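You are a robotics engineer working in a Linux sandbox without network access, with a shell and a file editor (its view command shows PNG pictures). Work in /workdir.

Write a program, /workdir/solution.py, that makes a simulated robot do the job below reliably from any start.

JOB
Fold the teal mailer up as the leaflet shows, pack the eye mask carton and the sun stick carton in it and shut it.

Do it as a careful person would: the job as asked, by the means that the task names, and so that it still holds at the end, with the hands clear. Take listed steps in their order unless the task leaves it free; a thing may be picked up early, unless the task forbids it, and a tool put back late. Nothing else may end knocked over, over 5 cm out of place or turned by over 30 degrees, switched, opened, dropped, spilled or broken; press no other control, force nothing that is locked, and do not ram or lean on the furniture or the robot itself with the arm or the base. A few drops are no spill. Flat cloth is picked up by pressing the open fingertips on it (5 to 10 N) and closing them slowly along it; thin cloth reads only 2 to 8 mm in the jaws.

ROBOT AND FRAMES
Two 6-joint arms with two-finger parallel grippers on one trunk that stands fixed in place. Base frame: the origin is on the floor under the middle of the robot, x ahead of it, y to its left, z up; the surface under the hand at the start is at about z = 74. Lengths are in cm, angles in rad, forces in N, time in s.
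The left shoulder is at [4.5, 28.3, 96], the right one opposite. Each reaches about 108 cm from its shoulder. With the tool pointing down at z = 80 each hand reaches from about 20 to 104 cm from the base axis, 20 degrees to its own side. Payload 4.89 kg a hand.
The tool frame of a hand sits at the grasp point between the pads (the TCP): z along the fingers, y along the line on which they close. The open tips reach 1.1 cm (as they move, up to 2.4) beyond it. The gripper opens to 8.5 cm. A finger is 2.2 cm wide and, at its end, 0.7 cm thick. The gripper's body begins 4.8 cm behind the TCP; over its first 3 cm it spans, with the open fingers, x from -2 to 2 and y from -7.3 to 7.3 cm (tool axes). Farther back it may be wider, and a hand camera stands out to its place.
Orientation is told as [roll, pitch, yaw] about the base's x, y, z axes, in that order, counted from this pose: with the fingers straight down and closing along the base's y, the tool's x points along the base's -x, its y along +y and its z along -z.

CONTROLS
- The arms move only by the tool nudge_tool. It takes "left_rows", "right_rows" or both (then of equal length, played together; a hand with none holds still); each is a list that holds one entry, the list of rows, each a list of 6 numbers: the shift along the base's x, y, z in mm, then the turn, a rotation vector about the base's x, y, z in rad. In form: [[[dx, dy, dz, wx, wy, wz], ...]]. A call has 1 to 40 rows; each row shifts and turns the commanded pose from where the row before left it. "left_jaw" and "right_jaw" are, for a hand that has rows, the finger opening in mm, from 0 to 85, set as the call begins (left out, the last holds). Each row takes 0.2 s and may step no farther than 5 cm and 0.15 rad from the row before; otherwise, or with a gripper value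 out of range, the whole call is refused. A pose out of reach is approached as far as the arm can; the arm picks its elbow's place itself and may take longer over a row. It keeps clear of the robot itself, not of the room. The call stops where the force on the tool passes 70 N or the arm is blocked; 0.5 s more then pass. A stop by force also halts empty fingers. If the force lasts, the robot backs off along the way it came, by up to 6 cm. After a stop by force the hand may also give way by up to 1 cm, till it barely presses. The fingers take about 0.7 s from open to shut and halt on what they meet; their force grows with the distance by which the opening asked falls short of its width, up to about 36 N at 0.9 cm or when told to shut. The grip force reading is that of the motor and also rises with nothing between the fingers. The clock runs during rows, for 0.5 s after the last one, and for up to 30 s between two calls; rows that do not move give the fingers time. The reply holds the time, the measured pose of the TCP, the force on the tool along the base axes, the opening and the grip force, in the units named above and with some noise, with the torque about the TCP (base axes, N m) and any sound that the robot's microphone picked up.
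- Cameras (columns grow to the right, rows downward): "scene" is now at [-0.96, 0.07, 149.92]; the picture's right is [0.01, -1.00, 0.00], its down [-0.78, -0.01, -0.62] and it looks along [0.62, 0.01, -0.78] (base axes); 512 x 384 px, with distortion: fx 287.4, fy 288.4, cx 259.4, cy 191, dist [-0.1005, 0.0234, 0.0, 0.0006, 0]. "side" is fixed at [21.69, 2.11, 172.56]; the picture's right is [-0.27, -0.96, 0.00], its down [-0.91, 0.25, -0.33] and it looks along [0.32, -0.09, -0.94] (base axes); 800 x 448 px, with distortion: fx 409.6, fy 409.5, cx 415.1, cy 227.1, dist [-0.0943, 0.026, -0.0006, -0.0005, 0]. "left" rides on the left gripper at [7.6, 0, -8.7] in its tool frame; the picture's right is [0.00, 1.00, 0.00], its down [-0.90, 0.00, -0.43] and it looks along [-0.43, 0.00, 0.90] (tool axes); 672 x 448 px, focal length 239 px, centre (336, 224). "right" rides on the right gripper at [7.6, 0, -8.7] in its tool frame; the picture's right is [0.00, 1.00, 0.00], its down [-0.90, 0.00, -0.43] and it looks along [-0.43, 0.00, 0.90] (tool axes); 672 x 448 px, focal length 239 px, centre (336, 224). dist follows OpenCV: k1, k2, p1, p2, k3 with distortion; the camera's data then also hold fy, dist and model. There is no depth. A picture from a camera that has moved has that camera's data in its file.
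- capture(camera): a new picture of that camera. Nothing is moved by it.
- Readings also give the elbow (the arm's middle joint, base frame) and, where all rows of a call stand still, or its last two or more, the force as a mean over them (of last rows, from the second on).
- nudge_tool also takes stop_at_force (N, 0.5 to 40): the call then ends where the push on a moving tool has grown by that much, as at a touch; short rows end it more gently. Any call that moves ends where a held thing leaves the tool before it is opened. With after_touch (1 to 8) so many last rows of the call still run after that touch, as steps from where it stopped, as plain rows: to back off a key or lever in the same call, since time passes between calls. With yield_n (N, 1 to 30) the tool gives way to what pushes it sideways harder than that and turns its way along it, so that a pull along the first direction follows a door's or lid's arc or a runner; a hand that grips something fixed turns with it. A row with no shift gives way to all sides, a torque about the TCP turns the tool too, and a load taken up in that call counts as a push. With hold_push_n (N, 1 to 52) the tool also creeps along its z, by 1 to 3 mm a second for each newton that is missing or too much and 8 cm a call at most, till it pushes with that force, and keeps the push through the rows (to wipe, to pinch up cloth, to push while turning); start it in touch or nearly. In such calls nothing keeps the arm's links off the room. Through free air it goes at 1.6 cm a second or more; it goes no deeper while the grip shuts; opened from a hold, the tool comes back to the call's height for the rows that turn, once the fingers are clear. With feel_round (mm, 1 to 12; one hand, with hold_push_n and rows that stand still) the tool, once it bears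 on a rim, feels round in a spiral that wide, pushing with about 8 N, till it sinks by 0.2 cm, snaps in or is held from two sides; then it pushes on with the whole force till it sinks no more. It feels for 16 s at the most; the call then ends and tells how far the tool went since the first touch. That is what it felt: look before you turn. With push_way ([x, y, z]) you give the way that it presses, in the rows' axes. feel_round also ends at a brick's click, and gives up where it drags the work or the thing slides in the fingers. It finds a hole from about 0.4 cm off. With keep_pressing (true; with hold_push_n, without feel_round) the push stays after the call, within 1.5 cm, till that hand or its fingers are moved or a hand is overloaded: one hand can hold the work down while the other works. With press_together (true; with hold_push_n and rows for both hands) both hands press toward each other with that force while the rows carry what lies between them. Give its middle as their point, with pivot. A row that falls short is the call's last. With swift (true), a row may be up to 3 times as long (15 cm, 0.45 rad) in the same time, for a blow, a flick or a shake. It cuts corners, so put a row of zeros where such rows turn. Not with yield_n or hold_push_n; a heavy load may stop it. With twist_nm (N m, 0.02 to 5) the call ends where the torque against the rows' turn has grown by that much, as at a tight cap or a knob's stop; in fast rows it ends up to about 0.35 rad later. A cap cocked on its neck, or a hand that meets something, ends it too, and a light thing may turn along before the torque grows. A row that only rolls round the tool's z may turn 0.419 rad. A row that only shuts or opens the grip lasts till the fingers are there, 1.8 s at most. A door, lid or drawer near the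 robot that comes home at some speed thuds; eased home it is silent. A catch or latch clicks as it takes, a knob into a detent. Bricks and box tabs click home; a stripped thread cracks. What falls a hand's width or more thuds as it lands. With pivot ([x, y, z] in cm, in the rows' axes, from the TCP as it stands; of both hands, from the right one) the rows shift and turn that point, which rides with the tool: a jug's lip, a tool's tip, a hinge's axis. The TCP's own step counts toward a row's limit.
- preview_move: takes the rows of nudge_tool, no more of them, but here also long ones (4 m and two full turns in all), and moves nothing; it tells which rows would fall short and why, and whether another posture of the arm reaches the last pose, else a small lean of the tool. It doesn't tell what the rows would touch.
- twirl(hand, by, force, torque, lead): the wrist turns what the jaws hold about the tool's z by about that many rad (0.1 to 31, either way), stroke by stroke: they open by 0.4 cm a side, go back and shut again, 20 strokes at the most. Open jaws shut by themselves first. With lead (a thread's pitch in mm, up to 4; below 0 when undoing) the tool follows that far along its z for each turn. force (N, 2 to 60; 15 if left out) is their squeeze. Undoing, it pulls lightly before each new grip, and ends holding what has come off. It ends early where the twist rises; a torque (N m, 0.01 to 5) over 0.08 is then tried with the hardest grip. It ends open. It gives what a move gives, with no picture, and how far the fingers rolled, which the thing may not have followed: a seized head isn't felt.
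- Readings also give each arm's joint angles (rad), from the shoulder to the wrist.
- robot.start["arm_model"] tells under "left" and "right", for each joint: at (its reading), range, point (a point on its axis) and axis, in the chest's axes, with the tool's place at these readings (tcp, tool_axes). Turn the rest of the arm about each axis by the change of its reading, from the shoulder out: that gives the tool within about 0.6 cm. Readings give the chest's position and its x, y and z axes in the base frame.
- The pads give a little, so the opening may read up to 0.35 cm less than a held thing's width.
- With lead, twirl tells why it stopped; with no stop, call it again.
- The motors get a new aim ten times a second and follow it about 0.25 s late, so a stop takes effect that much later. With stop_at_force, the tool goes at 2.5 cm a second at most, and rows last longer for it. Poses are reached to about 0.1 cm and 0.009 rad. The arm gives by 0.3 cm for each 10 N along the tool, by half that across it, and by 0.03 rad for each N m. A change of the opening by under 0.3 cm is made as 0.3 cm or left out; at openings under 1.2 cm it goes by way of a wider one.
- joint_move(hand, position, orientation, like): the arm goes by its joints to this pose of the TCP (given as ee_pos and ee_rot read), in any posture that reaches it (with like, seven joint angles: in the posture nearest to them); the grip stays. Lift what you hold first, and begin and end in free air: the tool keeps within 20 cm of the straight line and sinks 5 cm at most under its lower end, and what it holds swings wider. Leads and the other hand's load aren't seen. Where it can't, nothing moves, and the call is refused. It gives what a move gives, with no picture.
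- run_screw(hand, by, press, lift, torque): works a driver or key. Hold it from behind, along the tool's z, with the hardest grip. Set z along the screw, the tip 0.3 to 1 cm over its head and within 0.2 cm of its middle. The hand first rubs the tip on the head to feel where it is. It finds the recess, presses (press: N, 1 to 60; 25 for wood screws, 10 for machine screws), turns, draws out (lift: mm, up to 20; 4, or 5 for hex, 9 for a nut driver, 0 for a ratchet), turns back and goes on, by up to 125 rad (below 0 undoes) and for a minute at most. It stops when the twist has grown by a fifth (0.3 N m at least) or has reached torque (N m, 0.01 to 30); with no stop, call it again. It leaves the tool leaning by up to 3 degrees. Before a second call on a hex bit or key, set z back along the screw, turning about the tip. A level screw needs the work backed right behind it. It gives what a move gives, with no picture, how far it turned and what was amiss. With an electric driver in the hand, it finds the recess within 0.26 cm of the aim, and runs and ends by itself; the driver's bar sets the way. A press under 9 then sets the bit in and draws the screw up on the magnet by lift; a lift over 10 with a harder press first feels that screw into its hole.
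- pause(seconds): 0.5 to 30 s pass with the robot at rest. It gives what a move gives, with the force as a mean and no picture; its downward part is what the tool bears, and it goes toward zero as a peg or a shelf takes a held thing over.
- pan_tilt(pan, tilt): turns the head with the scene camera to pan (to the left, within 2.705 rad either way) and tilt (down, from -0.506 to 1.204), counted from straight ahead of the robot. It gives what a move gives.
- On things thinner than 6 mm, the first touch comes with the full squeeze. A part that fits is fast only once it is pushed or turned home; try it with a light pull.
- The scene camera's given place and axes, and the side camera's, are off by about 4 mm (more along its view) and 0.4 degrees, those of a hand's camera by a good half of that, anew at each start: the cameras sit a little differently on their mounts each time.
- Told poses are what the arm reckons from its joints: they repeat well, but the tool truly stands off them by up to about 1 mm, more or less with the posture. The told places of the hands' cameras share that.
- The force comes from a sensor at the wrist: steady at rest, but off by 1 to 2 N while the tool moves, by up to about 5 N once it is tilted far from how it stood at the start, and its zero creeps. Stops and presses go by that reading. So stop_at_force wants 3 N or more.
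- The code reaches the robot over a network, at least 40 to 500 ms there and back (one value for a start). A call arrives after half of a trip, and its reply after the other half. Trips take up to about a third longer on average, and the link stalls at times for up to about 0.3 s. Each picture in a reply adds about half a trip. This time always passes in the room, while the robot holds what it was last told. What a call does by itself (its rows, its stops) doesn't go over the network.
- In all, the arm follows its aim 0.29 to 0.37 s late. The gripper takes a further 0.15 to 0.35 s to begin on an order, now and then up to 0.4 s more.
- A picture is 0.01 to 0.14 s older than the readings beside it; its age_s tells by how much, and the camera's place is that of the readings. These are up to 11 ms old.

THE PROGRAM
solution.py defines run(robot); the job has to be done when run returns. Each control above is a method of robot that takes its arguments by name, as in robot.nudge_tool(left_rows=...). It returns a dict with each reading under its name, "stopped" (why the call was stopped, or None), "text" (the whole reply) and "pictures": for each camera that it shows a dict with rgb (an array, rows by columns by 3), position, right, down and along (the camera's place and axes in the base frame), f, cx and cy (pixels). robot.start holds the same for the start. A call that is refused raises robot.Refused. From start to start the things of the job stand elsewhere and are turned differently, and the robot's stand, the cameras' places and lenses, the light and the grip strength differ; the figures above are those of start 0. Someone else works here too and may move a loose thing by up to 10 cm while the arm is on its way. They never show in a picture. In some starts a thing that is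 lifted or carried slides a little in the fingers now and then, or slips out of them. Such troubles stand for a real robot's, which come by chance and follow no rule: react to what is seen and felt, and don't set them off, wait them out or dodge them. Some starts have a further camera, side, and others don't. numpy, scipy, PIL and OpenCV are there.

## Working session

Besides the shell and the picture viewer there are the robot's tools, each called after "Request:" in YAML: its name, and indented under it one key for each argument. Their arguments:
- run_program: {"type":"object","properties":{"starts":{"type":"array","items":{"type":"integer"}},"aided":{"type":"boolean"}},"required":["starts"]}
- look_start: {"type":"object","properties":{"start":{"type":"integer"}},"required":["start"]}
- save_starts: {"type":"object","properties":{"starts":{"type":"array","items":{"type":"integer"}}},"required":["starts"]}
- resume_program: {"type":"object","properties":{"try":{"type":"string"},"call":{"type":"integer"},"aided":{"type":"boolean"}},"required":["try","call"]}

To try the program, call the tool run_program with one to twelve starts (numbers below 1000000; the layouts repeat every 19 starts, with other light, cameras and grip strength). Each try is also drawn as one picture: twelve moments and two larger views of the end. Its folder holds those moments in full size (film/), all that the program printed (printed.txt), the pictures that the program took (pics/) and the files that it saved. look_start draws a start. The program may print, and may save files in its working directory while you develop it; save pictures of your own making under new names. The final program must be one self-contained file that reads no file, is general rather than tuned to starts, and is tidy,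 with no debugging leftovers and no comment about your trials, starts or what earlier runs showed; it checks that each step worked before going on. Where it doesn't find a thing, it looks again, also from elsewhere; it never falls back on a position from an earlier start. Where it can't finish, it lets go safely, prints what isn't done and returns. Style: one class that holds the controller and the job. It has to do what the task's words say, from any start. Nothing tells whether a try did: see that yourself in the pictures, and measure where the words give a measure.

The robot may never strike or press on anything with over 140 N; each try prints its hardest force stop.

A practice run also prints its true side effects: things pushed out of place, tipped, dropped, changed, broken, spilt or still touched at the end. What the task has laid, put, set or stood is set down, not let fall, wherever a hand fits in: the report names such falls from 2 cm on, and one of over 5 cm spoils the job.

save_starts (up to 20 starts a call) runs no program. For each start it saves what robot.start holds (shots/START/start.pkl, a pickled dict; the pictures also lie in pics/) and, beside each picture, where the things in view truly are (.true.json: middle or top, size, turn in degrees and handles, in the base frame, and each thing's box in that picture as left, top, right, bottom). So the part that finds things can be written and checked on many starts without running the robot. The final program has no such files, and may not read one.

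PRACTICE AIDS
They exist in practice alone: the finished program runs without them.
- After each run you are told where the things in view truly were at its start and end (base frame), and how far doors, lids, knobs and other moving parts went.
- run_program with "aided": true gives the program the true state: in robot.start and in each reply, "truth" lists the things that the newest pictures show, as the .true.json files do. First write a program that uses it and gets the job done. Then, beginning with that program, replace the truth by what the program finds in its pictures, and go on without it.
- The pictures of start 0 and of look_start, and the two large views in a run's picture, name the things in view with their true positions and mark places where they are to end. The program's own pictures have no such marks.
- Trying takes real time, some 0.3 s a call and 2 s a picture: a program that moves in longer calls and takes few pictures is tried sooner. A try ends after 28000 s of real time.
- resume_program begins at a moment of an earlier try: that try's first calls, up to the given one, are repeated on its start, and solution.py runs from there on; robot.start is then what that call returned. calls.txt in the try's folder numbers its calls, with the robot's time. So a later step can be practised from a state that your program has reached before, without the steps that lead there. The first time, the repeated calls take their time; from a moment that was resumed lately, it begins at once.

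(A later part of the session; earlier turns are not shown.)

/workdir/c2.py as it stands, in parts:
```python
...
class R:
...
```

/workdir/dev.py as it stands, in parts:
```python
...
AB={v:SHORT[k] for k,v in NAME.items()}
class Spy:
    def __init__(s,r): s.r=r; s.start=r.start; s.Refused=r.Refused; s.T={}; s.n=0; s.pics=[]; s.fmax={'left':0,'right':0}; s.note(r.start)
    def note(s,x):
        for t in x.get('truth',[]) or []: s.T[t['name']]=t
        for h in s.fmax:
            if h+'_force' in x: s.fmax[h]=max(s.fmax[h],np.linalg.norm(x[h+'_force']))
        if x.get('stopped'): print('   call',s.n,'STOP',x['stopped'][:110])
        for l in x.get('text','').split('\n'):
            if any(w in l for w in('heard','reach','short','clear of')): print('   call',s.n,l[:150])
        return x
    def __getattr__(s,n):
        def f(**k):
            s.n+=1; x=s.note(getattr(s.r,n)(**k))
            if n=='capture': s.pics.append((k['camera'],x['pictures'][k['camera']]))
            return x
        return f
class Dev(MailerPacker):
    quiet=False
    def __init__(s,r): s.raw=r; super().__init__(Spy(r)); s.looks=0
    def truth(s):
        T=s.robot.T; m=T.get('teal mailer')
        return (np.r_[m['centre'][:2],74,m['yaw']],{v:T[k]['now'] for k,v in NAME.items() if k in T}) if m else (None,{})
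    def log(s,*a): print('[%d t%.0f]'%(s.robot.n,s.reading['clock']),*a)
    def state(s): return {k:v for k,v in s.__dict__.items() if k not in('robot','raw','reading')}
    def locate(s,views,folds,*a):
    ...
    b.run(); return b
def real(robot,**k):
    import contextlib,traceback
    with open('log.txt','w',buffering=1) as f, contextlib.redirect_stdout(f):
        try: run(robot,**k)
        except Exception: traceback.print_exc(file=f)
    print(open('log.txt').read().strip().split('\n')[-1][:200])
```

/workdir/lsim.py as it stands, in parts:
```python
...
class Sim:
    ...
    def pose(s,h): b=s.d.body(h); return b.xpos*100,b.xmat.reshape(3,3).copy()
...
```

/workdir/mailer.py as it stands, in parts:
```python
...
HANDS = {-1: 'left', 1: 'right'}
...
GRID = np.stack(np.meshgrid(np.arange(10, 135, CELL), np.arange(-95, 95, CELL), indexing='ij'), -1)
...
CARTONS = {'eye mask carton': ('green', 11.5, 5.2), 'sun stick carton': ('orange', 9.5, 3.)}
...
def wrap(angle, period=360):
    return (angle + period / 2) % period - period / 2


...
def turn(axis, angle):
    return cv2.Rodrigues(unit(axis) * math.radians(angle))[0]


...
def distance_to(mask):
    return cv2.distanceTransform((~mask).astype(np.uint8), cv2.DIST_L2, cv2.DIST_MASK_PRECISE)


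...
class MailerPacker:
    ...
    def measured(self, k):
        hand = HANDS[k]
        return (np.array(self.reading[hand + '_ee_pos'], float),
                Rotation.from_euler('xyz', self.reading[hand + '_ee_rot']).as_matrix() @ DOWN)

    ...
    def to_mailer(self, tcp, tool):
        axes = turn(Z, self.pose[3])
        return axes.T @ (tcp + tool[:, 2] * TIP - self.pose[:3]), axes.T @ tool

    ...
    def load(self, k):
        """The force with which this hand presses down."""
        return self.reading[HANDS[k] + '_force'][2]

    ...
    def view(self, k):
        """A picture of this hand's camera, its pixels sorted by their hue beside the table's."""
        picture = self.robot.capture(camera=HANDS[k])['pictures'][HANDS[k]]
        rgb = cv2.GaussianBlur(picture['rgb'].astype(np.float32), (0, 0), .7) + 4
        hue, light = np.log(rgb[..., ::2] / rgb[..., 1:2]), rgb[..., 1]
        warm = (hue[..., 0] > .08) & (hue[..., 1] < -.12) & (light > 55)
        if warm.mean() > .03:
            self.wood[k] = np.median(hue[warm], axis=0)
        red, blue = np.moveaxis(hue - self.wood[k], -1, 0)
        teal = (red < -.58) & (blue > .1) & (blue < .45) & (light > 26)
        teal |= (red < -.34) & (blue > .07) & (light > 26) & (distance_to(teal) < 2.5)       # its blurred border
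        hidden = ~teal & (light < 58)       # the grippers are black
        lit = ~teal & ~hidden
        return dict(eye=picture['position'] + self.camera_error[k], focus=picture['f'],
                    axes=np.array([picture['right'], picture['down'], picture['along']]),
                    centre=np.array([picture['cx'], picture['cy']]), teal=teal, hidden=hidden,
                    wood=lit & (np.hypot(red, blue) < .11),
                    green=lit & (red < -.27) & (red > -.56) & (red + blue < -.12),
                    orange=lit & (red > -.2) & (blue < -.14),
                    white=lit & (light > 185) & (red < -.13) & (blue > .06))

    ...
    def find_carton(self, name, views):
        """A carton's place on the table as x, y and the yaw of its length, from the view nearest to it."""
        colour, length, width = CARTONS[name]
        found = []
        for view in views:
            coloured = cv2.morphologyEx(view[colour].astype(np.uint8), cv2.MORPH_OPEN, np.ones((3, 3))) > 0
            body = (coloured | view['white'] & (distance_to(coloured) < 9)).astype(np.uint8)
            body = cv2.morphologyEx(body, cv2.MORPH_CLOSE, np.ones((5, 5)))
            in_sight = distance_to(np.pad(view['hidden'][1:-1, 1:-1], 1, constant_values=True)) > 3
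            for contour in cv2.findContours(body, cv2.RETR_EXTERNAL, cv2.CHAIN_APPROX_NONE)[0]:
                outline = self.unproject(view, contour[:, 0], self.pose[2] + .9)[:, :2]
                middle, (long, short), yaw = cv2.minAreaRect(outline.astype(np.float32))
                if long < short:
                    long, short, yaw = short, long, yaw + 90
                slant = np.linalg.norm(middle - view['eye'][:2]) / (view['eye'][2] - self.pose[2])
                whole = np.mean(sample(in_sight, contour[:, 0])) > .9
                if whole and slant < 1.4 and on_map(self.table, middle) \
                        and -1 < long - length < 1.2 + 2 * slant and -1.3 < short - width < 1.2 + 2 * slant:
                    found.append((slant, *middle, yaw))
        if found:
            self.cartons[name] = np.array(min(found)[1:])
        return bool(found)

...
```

View /workdir/v/m.png

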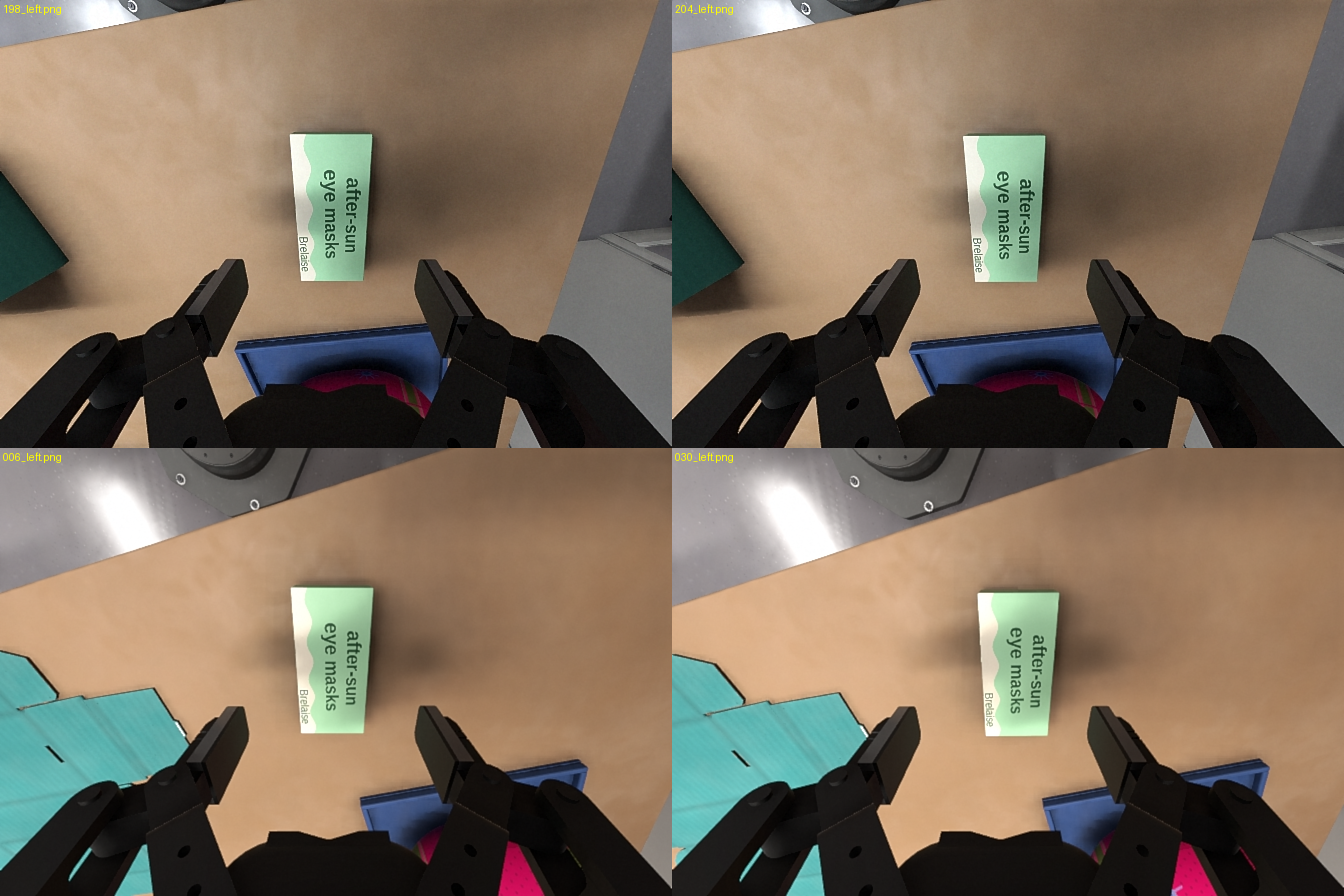

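```bash
cd /workdir; cat c2.py | head -30; cat runs/034_start22/pics/198_left.json; cat > c10.py <<'E'
from c2 import *
import json,sys
from PIL import Image
def pic(fn):
    j=json.load(open(fn[:-4]+'.json')); d={k:np.array(v) if isinstance(v,list) else v for k,v in j.items()}; d['rgb']=np.array(Image.open(fn).convert('RGB')); return d
ST=pickle.load(open('/workdir/shots/3/start.pkl','rb'))
def viewof(fn):
    h='left' if 'left' in fn else 'right'; p=pic(fn); b=MailerPacker(R(ST,{h:p})); b.table=np.ones(GRID.shape[:2],bool); return b,b.view(-1 if h=='left' else 1),p
if __name__=='__main__':
  ims=[]
  for fn in sys.argv[1:]:
    b,v,p=viewof(fn); im=p['rgb'][:,:,::-1].copy(); m=im*0+128
    for k,c in(('wood',(80,120,160)),('green',(0,255,0)),('white',(255,255,255)),('orange',(0,128,255)),('teal',(160,160,0)),('hidden',(0,0,0))): m[v[k]]=c
    print(fn,[b.find_carton(n,[v]) for n in CARTONS],b.cartons); ims.append(np.hstack([im,m]))
  cv2.imwrite('/workdir/v/m.png',np.vstack(ims))
E
python c10.py runs/034_start22/pics/198_left.png runs/034_start32/pics/006_left.png
```

```text
import pickle,time,sys,json
from mailer import *; from c1 import truth,E
np.set_printoptions(precision=2,suppress=True,linewidth=200)
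class R:
    def __init__(s,st,pics): s.start=st; s.pics=pics
    def capture(s,camera): return {'pictures':s.pics}
def tyaw(T):
    a,b=(T.get('teal mailer %s inner wall'%h) for h in('left','right'))
    return math.degrees(math.atan2(b['centre'][1]-a['centre'][1],b['centre'][0]-a['centre'][0])) if a and b else T['teal mailer']['yaw']
if __name__=='__main__':
  ims=[]
  for s,fn in [(3,'026_start3'),(9,'026_start9'),(16,'026_start16')]+[(s,None) for s in range(19)]:
    T=truth(s); st=pickle.load(open(f'shots/{s}/start.pkl','rb')); pics=pickle.load(open(f'runs/{fn}/survey.pkl','rb')) if fn else st['pictures']
    b=MailerPacker(R(st,pics)); t=time.time(); V=b.views(); ok=b.map_table(V); b.pose[:2]=(70,0)
    p=b.search_mailer(V,{},45,180); tr=np.r_[T['teal mailer']['centre'][:2],74,tyaw(T)]
    p2,_,m=b.fit_mailer(V,p,{}); e=lambda p:np.r_[(p-tr)[:2],wrap((p-tr)[3])]
    o='%2d %d edge %5.2f %5.2f err %s mis %.2f'%(s,ok,b.edge[0]-E[s],math.degrees(b.edge[1]),e(p2),m)
    for v in V: o+=' %s'%e(b.fit_mailer([v],p2,{})[0])
    for n in CARTONS: o+=' %s '%n[0]+(str(np.r_[b.cartons[n][:2]-T[n]['centre'][:2],wrap(b.cartons[n][2]-T[n]['yaw'],180)].round(1)) if b.find_carton(n,V) else 'NONE')
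    print(o,'%.1fs'%(time.time()-t))
    if fn: ims.append(np.hstack([np.dstack([b.table*90,b.clutter*200,b.clutter*0]).astype(np.uint8)[::-1,::-1]]+[cv2.resize(np.dstack([v['teal']*255+v['white']*255,v['teal']*255+v['green']*255+v['wood']*90+v['white']*255+v['orange']*140,v['wood']*140+v['orange']*255+v['white']*255+v['hidden']*50]).clip(0,255).astype(np.uint8),(375,250)) for v in V]))
  cv2.imwrite('v/m.png',np.vstack(ims))
{"position": [44.17, 34.56, 91.69], "right": [0.1413, 0.99, -0.001], "down": [0.8921, -0.1269, 0.4337], "along": [0.4292, -0.0622, -0.9011], "f": 238.7, "cx": 336.0, "cy": 224.0, "age_s": 0.111}runs/034_start22/pics/198_left.png [False, False] {}
runs/034_start32/pics/006_left.png [False, False] {}
```

View /workdir/v/m.png

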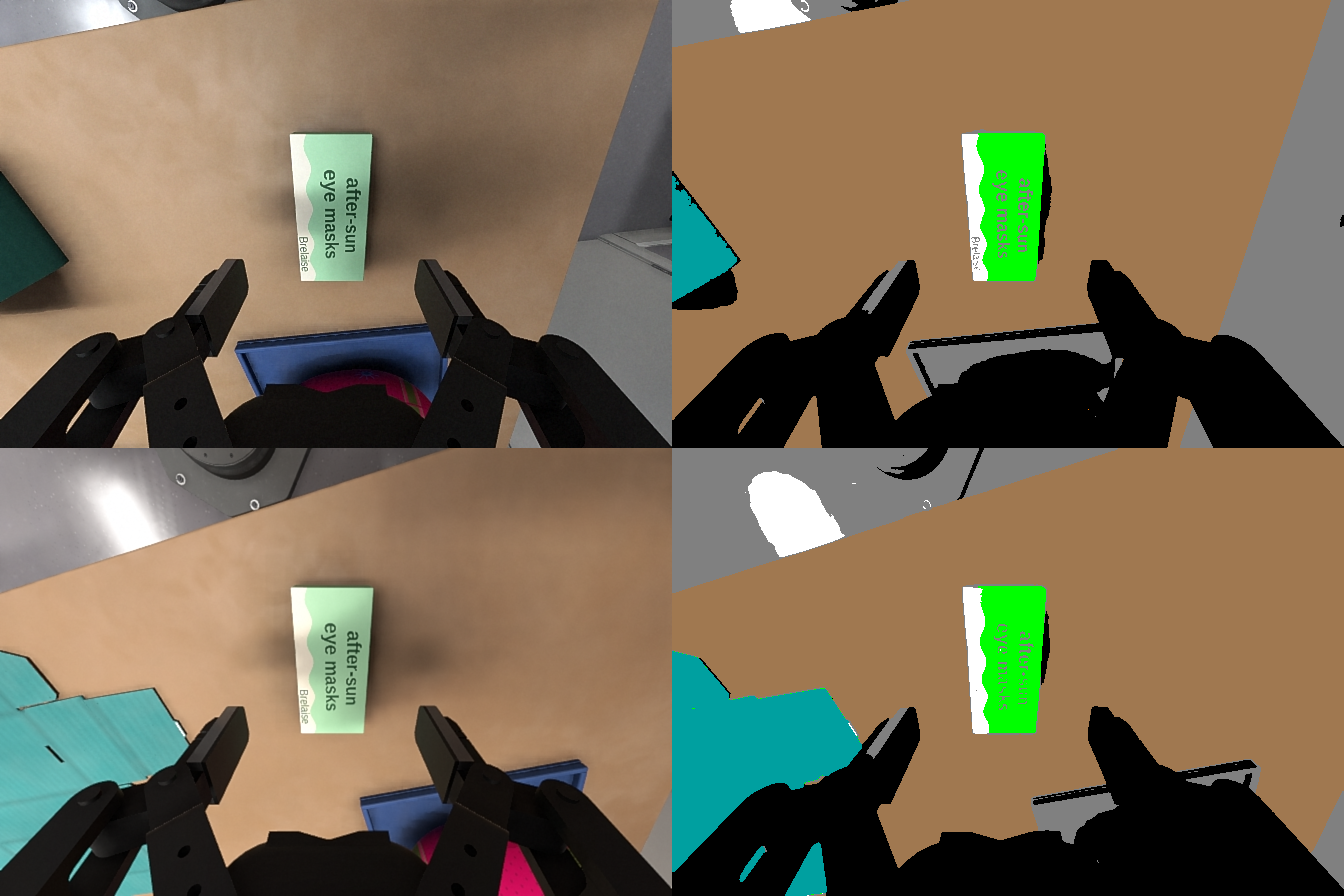

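```bash
cd /workdir; cp -r p1.py p2.py p3.py p4.py /tmp/; mkdir -p old/034; cp p?.py old/034/; python - <<'E'
import re
s=open('p2.py').read()
s=s.replace("""teal=teal, hidden=hidden,
""","""teal=teal, hidden=hidden, black=~teal & (light < 34),
""")
s=s.replace("""            body = (coloured | view['white'] & (distance_to(coloured) < 9)).astype(np.uint8)
            body = cv2.morphologyEx(body, cv2.MORPH_CLOSE, np.ones((5, 5)))
            in_sight = distance_to(np.pad(view['hidden'][1:-1, 1:-1], 1, constant_values=True)) > 3
""","""            height = view['eye'][2] - self.pose[2]
            band = view['white'] & (distance_to(coloured) < 2 * view['focus'] / height)
            body = cv2.morphologyEx((coloured | band).astype(np.uint8), cv2.MORPH_CLOSE, np.ones((5, 5)))
            in_sight = distance_to(np.pad(view['black'][1:-1, 1:-1], 1, constant_values=True)) > 3
""")
s=s.replace("/ (view['eye'][2] - self.pose[2])\n                whole","/ height\n                whole")
open('p2.py','w').write(s)
d=open('dev.py').read()
d=d.replace("""            if n=='capture': s.pics.append((k['camera'],x['pictures'][k['camera']]))
""","""            if n=='capture': s.pics.append((k['camera'],x['pictures'][k['camera']]))
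            elif s.owner: s.owner.trace(x,k)
""").replace("class Spy:\n","class Spy:\n    owner=None\n").replace("s.looks=0\n","s.looks=0; s.robot.owner=s; s.tr=open('trace.txt','w',buffering=1)\n",1)
d=d.replace("if k not in('robot','raw','reading')","if k not in('robot','raw','reading','tr')")
d=d.replace("    def log(s,*a)","""    def trace(s,x,k):
        p,A=s.truth(); o='%d t%.0f L%d'%(s.robot.n,x['clock'],next((f.f_lineno for f in frames() if f.f_code.co_filename.endswith('mailer.py') and f.f_code.co_name not in('move','go','go_both','shift','jaw','wait','lead','carry','withdraw')),0)); old=s.reading; s.reading=x
        for j,h in HANDS.items():
            F=turn(Z,-s.pose[3])@x[h+'_force']
            if h+'_rows' in k or np.linalg.norm(F)>3: o+=' %s(%.1f %.1f %.1f)F(%.0f %.0f %.0f)w%.1f'%(h[0],*s.to_mailer(*s.measured(j))[0],*F,x[h+'_width'])
        if p is not None: o+=' | box %.1f %.1f %.0f t%s '%(*(turn(Z,-s.pose[3])@(p-s.pose)[:3])[:2],wrap(p[3]-s.pose[3]),s.robot.T['teal mailer'].get('tilt',''))+' '.join('%s=%.0f'%(AB[n],v) for n,v in A.items() if abs(v-s.lastA.get(n,0))>1.5)
        s.lastA={n:v if abs(v-s.lastA.get(n,0))>1.5 else s.lastA.get(n,0) for n,v in {**s.lastA,**A}.items()}
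        s.reading=old; s.tr.write(o+(' STOP' if x.get('stopped') else '')+(' click' if 'click' in x['text'] else '')+'\\n')
    lastA={}
    def log(s,*a)""")
d=d.replace("class Spy:","def frames():\n    f=sys._getframe()\n    while f: yield f; f=f.f_back\nclass Spy:")
d=d.replace("""def real(robot,**k):
    import contextlib,traceback
""","""def find_state(robot):
    import glob,re
    best=(1e9,None,0)
    for lg in glob.glob('/workdir/runs/*/log.txt'):
        for m in re.finditer(r'\\[(\\d+) t(\\d+)\\] == (\\d+)',open(lg).read()):
            fn=os.path.dirname(lg)+'/state%s.pkl'%m[3]
            if abs(int(m[2])-robot.start['clock'])<8 and os.path.exists(fn):
                st=pickle.load(open(fn,'rb'))[0]; e=sum(np.linalg.norm(st['aim'][j][0]-robot.start[h+'_ee_pos']) for j,h in HANDS.items())+.05*abs(int(m[2])-robot.start['clock'])
                best=min(best,(e,fn,int(m[3])+1))
    return best
def real(robot,count=99,**k):
    import contextlib,traceback
    if robot.start['clock']>1 and 'state' not in k:
        e,k['state'],k['first']=find_state(robot); k['last']=k['first']+count; print('resumed',e,k)
    elif 'last' not in k: k['last']=count
""")
open('dev.py','w').write(d)
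E
sh mk.sh; python c10.py runs/034_start22/pics/198_left.png runs/034_start32/pics/006_left.png; python - <<'E'
import pickle
d=pickle.load(open('/workdir/runs/034_start35/look07.pkl','rb')); print(d['T']['teal mailer']); print(d['T']['teal mailer lid']); print(d['T']['eye mask carton'])
E
python lrun.py 14 5 6 | tail -3; head -12 l/14/trace.txt
```

```text
runs/034_start22/pics/198_left.png [True, False] {'eye mask carton': array([ 51.53,  33.16, 171.88])}
runs/034_start32/pics/006_left.png [True, False] {'eye mask carton': array([ 49.13,  16.94, 165.2 ])}
{'name': 'teal mailer', 'centre': [52.9, -0.8, 74.3], 'size': [18.6, 9.8, 0.3], 'yaw': -87.0, 'tilt': 2, 'foot_top_z': [74.0, 74.6]}
{'name': 'teal mailer lid', 'centre': [68.2, 0.0, 75.9], 'moves': 'turns', 'axis': [0.06, -1.0, 0.0], 'pivot': [63.7, -0.2, 74.3], 'now': 18.4, 'shut_open': [90.0, 0.0]}
{'name': 'eye mask carton', 'centre': [70.2, 29.5, 74.9], 'size': [11.5, 5.2, 1.8], 'yaw': 180.0, 'tilt': 0, 'foot_top_z': [74.0, 75.8]}
##  F=86 B=86 | l.bknuck~table:40.6 | 
The mailer is folded, packed and shut.
real 30 s
1 t164 L768 l(-9.0 -0.4 7.4)F(-0 -0 -0)w3.2 | box -0.1 -0.0 -0 t0 F=77 B=75 LFe=90 LBe=89 RFe=89 RBe=88
2 t165 L769 l(-9.0 0.1 1.9)F(-0 -0 -0)w3.2 | box -0.1 -0.0 -0 t0 
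3 t166 L772 l(-9.0 0.1 1.9)F(-0 0 -0)w0.3 | box -0.0 -0.0 0 t0 
4 t168 L773 l(-9.0 -0.0 1.0)F(-0 -1 12)w0.3 | box -0.0 0.0 0 t0 F=85 B=86
5 t172 L796 l(-9.0 -0.0 0.8)F(0 -1 8)w0.3 r(24.3 -3.7 -1.8)F(0 -0 -0)w0.0 | box -0.0 0.0 0 t0 B=87
6 t175 L797 l(-9.0 -0.0 0.7)F(-1 -1 5)w0.3 r(15.4 -3.7 8.2)F(1 0 -1)w0.0 | box -0.0 -0.0 -0 t0 F=88 Ro=55 Rt=6 Ri=5
7 t178 L798 l(-9.0 0.0 0.6)F(-0 -0 3)w0.3 r(14.0 -0.3 9.4)F(1 -0 -0)w0.0 | box -0.0 0.1 0 t0 B=89 Ro=65
8 t180 L799 r(12.3 -0.2 9.0)F(1 -0 -0)w4.0 | box -0.0 0.1 -0 t0 Ro=83
9 t182 L800 r(8.1 -0.2 5.3)F(0 0 2)w4.0 | box -0.0 0.1 -0 t0 Ro=90 Rt=89 Ri=8 RBe=90
10 t184 L802 r(8.1 -0.3 1.8)F(-1 -0 1)w4.0 | box 0.0 0.1 0 t0 Rt=94 Ri=56
11 t185 L804 r(8.1 -0.3 1.9)F(0 0 -0)w2.6 | box -0.0 0.1 0 t0 Ri=65
12 t187 L804 r(8.6 -0.3 1.9)F(0 0 0)w1.7 | box -0.0 0.1 0 t0 Rt=79 Ri=91
```

```bash
cd /workdir; cat > solution.py <<'E'
import sys; sys.path.insert(0,'/workdir')
import dev
def run(robot): dev.real(robot,count=1)
E
```

```text
(no output)
```

Request:
resume_program:
  try: "034_start19"
  call: 103
  aided: true

```text
start 19: the program ran to its end; ended at 307 s after 46 calls; force stops 0; side effects: none; picture: runs/035_start19/film.png
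truly, at the start (base frame, cm): teal mailer middle [68.3, 2.4, 74.1], turned 125.0 degrees; eye mask carton middle [48.5, 26.8, 74.9], turned -162.0 degrees; teal mailer inside top [68.0, 2.2, 74.3], turned 125.0 degrees; sun stick carton middle [52.6, -31.4, 74.9], turned -165.0 degrees; pink rugby ball middle [72.5, 37.0, 79.6], turned 93.0 degrees; teal mailer left lid wing middle [61.6, -15.0, 74.1], turned to 0.0 degrees (shut 90.0, open 0.0); teal mailer left back ear middle [68.5, -11.1, 74.1], turned to 0.0 degrees (shut 90.0, open 0.0); teal mailer right front ear middle [68.2, 16.0, 74.1], turned to -0.0 degrees (shut 90.0, open 0.0); teal mailer left inner wall middle [79.2, -12.9, 74.1], turned to -0.0 degrees (shut 90.0, open 0.0); teal mailer right inner wall middle [57.5, 17.8, 74.1], turned to -0.0 degrees (shut 90.0, open 0.0); teal mailer left wall top middle [77.3, -10.3, 74.1], turned to -0.0 degrees (shut 90.0, open 0.0); teal mailer right wall top middle [59.3, 15.2, 74.1], turned to -0.0 degrees (shut 90.0, open 0.0); teal mailer left outer wall middle [75.4, -7.6, 74.1], turned to -0.0 degrees (shut 90.0, open 0.0); teal mailer tuck flap middle [49.7, -10.8, 74.1], turned to -0.0 degrees (shut 90.0, open 0.0); teal mailer right outer wall middle [61.2, 12.5, 74.1], turned to -0.0 degrees (shut 90.0, open 0.0); teal mailer lid middle [55.6, -6.5, 74.1], turned to -0.0 degrees (shut 90.0, open 0.0)
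truly, at the end (base frame, cm): teal mailer middle [40.3, -0.9, 74.1], turned -83.0 degrees; eye mask carton middle [48.7, 32.4, 74.9], turned 180.0 degrees; teal mailer inside top [40.7, -0.9, 74.3], turned -83.0 degrees; sun stick carton middle [52.6, -31.4, 74.9], turned -165.0 degrees; teal mailer tuck flap middle [47.7, -0.1, 91.9], turned to 0.9 degrees (shut 90.0, open 0.0); teal mailer left lid wing middle [45.6, 10.1, 84.7], turned to 0.0 degrees (shut 90.0, open 0.0); teal mailer right lid wing middle [47.9, -10.5, 84.7], turned to 0.0 degrees (shut 90.0, open 0.0); teal mailer lid middle [46.7, -0.2, 84.7], turned to 0.9 degrees (shut 90.0, open 0.0); teal mailer left front ear middle [35.9, 8.2, 77.2], turned to 74.3 degrees (shut 90.0, open 0.0); teal mailer left back ear middle [42.5, 8.6, 77.2], turned to 83.2 degrees (shut 90.0, open 0.0); teal mailer right front ear middle [38.1, -10.4, 77.2], turned to 87.2 degrees (shut 90.0, open 0.0); teal mailer right back ear middle [44.5, -9.7, 77.2], turned to 84.1 degrees (shut 90.0, open 0.0); teal mailer front wall middle [35.0, -1.6, 77.0], turned to 81.2 degrees (shut 90.0, open 0.0); teal mailer back wall middle [45.6, -0.3, 77.1], turned to 81.0 degrees (shut 90.0, open 0.0); teal mailer left outer wall middle [38.9, 11.3, 74.2], turned to 0.3 degrees (shut 90.0, open 0.0); teal mailer left wall top middle [38.5, 14.5, 74.2], turned to -0.7 degrees (shut 90.0, open 0.0)
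truly, parts that move: teal mailer left lid wing turns from 90 (shut) to 0 (open) degrees: 0 at the start, 0 to 0 on the way, 0 at the end; teal mailer left back ear turns from 90 (shut) to 0 (open) degrees: 0 at the start, -9.1 to 147 on the way, 83.2 at the end; teal mailer right front ear turns from 90 (shut) to 0 (open) degrees: -0 at the start, -7.4 to 150.8 on the way, 87.2 at the end; teal mailer left inner wall turns from 90 (shut) to 0 (open) degrees: -0 at the start, -0.3 to 0.9 on the way, 0.7 at the end; teal mailer right inner wall turns from 90 (shut) to 0 (open) degrees: -0 at the start, -0 to 0.3 on the way, 0.3 at the end; teal mailer left wall top turns from 90 (shut) to 0 (open) degrees: -0 at the start, -0.8 to 0.1 on the way, -0.7 at the end; teal mailer right wall top turns from 90 (shut) to 0 (open) degrees: -0 at the start, -0 to 0.3 on the way, 0.3 at the end; teal mailer left outer wall turns from 90 (shut) to 0 (open) degrees: -0 at the start, -0.1 to 0.3 on the way, 0.3 at the end
resumed 0.3798614487825387 {'state': '/workdir/runs/034_start19/state4.pkl', 'first': 5, 'last': 6}
Stopped: the right wall did not click home. Not done: roll the side walls in
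```

Request:
resume_program:
  try: "034_start28"
  call: 82
  aided: true

```text
start 28: the program ran to its end; ended at 299 s after 47 calls; force stops 0; side effects: none; picture: runs/036_start28/film.png
truly, at the start (base frame, cm): teal mailer middle [72.7, -9.8, 74.1], turned -108.0 degrees; eye mask carton middle [73.1, 42.1, 74.9], turned 43.0 degrees; teal mailer inside top [73.0, -9.9, 74.3], turned -108.0 degrees; sun stick carton middle [81.5, -34.3, 74.9], turned 25.0 degrees; teal mailer right front ear middle [61.9, -18.0, 74.1], turned to -0.0 degrees (shut 90.0, open 0.0); teal mailer right inner wall middle [66.9, -27.7, 74.1], turned to -0.0 degrees (shut 90.0, open 0.0); teal mailer right wall top middle [67.9, -24.7, 74.1], turned to -0.0 degrees (shut 90.0, open 0.0); teal mailer right outer wall middle [68.9, -21.5, 74.1], turned to -0.0 degrees (shut 90.0, open 0.0); teal mailer front wall middle [65.2, -7.4, 74.1], turned to 0.0 degrees (shut 90.0, open 0.0); teal mailer left front ear middle [68.7, 3.1, 74.1], turned to -0.0 degrees (shut 90.0, open 0.0); teal mailer right back ear middle [76.6, -22.8, 74.1], turned to 0.0 degrees (shut 90.0, open 0.0); teal mailer left inner wall middle [78.4, 8.1, 74.1], turned to -0.0 degrees (shut 90.0, open 0.0); teal mailer left wall top middle [77.4, 5.0, 74.1], turned to -0.0 degrees (shut 90.0, open 0.0); teal mailer left outer wall middle [76.4, 1.9, 74.1], turned to -0.0 degrees (shut 90.0, open 0.0); teal mailer back wall middle [80.2, -12.2, 74.1], turned to -0.0 degrees (shut 90.0, open 0.0); teal mailer right lid wing middle [84.3, -24.4, 74.1], turned to 0.0 degrees (shut 90.0, open 0.0)
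truly, at the end (base frame, cm): teal mailer middle [59.3, -2.3, 74.1], turned -89.0 degrees; eye mask carton middle [73.1, 42.1, 74.9], turned 43.0 degrees; teal mailer inside top [59.7, -2.3, 74.3], turned -89.0 degrees; sun stick carton middle [81.5, -34.3, 74.9], turned 25.0 degrees; teal mailer tuck flap middle [66.8, -2.2, 91.9], turned to 0.9 degrees (shut 90.0, open 0.0); teal mailer left lid wing middle [65.6, 8.1, 84.7], turned to 0.0 degrees (shut 90.0, open 0.0); teal mailer right lid wing middle [66.0, -12.5, 84.7], turned to 0.0 degrees (shut 90.0, open 0.0); teal mailer lid middle [65.8, -2.2, 84.7], turned to 1.0 degrees (shut 90.0, open 0.0); teal mailer right inner wall middle [59.6, -16.1, 78.7], turned to 68.5 degrees (shut 90.0, open 0.0); teal mailer left front ear middle [55.9, 6.7, 77.3], turned to 86.7 degrees (shut 90.0, open 0.0); teal mailer left back ear middle [62.4, 6.9, 77.2], turned to 84.7 degrees (shut 90.0, open 0.0); teal mailer right front ear middle [56.3, -11.5, 77.3], turned to 85.3 degrees (shut 90.0, open 0.0); teal mailer right back ear middle [62.7, -11.5, 77.2], turned to 81.8 degrees (shut 90.0, open 0.0); teal mailer front wall middle [54.0, -2.4, 77.0], turned to 80.9 degrees (shut 90.0, open 0.0); teal mailer back wall middle [64.7, -2.2, 77.1], turned to 81.1 degrees (shut 90.0, open 0.0); teal mailer right wall top middle [59.6, -17.5, 76.1], turned to 39.9 degrees (shut 90.0, open 0.0)
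truly, parts that move: teal mailer right front ear turns from 90 (shut) to 0 (open) degrees: -0 at the start, -6.1 to 148.1 on the way, 85.3 at the end; teal mailer right inner wall turns from 90 (shut) to 0 (open) degrees: -0 at the start, -0 to 121.1 on the way, 68.5 at the end; teal mailer right wall top turns from 90 (shut) to 0 (open) degrees: -0 at the start, -0 to 74.9 on the way, 39.9 at the end; teal mailer right outer wall turns from 90 (shut) to 0 (open) degrees: -0 at the start, -0.1 to 91 on the way, 16.1 at the end; teal mailer front wall turns from 90 (shut) to 0 (open) degrees: 0 at the start, 0 to 137.7 on the way, 80.9 at the end; teal mailer left front ear turns from 90 (shut) to 0 (open) degrees: -0 at the start, -6.1 to 150 on the way, 86.7 at the end; teal mailer right back ear turns from 90 (shut) to 0 (open) degrees: 0 at the start, -8.8 to 145.5 on the way, 81.8 at the end; teal mailer left inner wall turns from 90 (shut) to 0 (open) degrees: -0 at the start, -0.3 to 1 on the way, 0.7 at the end
resumed 0.13893018367140494 {'state': '/workdir/runs/034_start28/state4.pkl', 'first': 5, 'last': 6}
Stopped: the right wall did not click home. Not done: roll the side walls in
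```

Request:
resume_program:
  try: "034_start35"
  call: 47
  aided: true

```text
start 35: the program ran to its end; ended at 131 s after 20 calls; force stops 0; side effects: none; picture: runs/037_start35/film.png
truly, at the start (base frame, cm): teal mailer middle [72.7, -27.8, 74.1], turned -26.0 degrees; eye mask carton middle [71.6, 14.6, 74.9], turned 73.0 degrees; teal mailer inside top [72.9, -27.4, 74.3], turned -26.0 degrees; sun stick carton middle [64.9, -45.6, 74.9], turned 39.0 degrees; teal mailer left front ear middle [59.3, -29.8, 74.1], turned to -0.0 degrees (shut 90.0, open 0.0); teal mailer left lid wing middle [70.2, -9.3, 74.1], turned to 0.0 degrees (shut 90.0, open 0.0); teal mailer left back ear middle [66.1, -16.0, 74.1], turned to 0.0 degrees (shut 90.0, open 0.0); teal mailer left inner wall middle [55.8, -19.5, 74.1], turned to -0.0 degrees (shut 90.0, open 0.0); teal mailer left wall top middle [58.7, -20.9, 74.1], turned to -0.0 degrees (shut 90.0, open 0.0); teal mailer left outer wall middle [61.7, -22.4, 74.1], turned to -0.0 degrees (shut 90.0, open 0.0); teal mailer front wall middle [69.3, -34.8, 74.1], turned to 0.0 degrees (shut 90.0, open 0.0); teal mailer tuck flap middle [82.8, -7.3, 74.1], turned to -0.0 degrees (shut 90.0, open 0.0); teal mailer lid middle [79.5, -13.8, 74.1], turned to -0.0 degrees (shut 90.0, open 0.0); teal mailer back wall middle [76.2, -20.7, 74.1], turned to -0.0 degrees (shut 90.0, open 0.0); teal mailer right front ear middle [79.3, -39.6, 74.1], turned to -0.0 degrees (shut 90.0, open 0.0)
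truly, at the end (base frame, cm): teal mailer middle [52.9, -0.8, 74.2], turned -87.0 degrees; eye mask carton middle [70.2, 29.5, 74.9], turned 180.0 degrees; teal mailer inside top [53.3, -0.8, 74.3], turned -87.0 degrees; sun stick carton middle [64.9, -45.6, 74.9], turned 39.0 degrees; teal mailer left lid wing middle [66.8, 10.3, 78.2], turned to 0.0 degrees (shut 90.0, open 0.0); teal mailer right lid wing middle [68.0, -10.3, 78.2], turned to 0.1 degrees (shut 90.0, open 0.0); teal mailer left back ear middle [59.9, 10.7, 74.8], turned to 0.1 degrees (shut 90.0, open 0.0); teal mailer right inner wall middle [54.0, -19.6, 74.2], turned to 0.1 degrees (shut 90.0, open 0.0); teal mailer right wall top middle [53.8, -16.4, 74.2], turned to 0.1 degrees (shut 90.0, open 0.0); teal mailer left wall top middle [52.0, 14.7, 74.2], turned to 0.1 degrees (shut 90.0, open 0.0); teal mailer left inner wall middle [51.8, 17.9, 74.2], turned to 0.0 degrees (shut 90.0, open 0.0); teal mailer right back ear middle [61.2, -11.5, 74.8], turned to 0.1 degrees (shut 90.0, open 0.0); teal mailer right outer wall middle [53.6, -13.1, 74.2], turned to 0.0 degrees (shut 90.0, open 0.0); teal mailer left outer wall middle [52.2, 11.5, 74.2], turned to 0.1 degrees (shut 90.0, open 0.0); teal mailer tuck flap middle [73.3, 0.4, 82.6], turned to 1.4 degrees (shut 90.0, open 0.0); teal mailer lid middle [67.4, 0.0, 78.2], turned to 23.1 degrees (shut 90.0, open 0.0)
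truly, parts that move: teal mailer left front ear turns from 90 (shut) to 0 (open) degrees: -0 at the start, -0 to -0 on the way, 0 at the end; teal mailer left lid wing turns from 90 (shut) to 0 (open) degrees: 0 at the start, 0 to 0 on the way, 0 at the end; teal mailer left back ear turns from 90 (shut) to 0 (open) degrees: 0 at the start, 0 to 0.1 on the way, 0.1 at the end; teal mailer left inner wall turns from 90 (shut) to 0 (open) degrees: -0 at the start, -0 to -0 on the way, 0 at the end; teal mailer left wall top turns from 90 (shut) to 0 (open) degrees: -0 at the start, -0 to 0.1 on the way, 0.1 at the end; teal mailer left outer wall turns from 90 (shut) to 0 (open) degrees: -0 at the start, -0 to 0.2 on the way, 0.1 at the end; teal mailer front wall turns from 90 (shut) to 0 (open) degrees: 0 at the start, -0.1 to 0 on the way, -0.1 at the end; teal mailer tuck flap turns from 90 (shut) to 0 (open) degrees: -0 at the start, -0 to 1.4 on the way, 1.4 at the end
resumed 0.43081095676760306 {'state': '/workdir/runs/034_start35/state0.pkl', 'first': 1, 'last': 2}
The mailer is folded, packed and shut.
```

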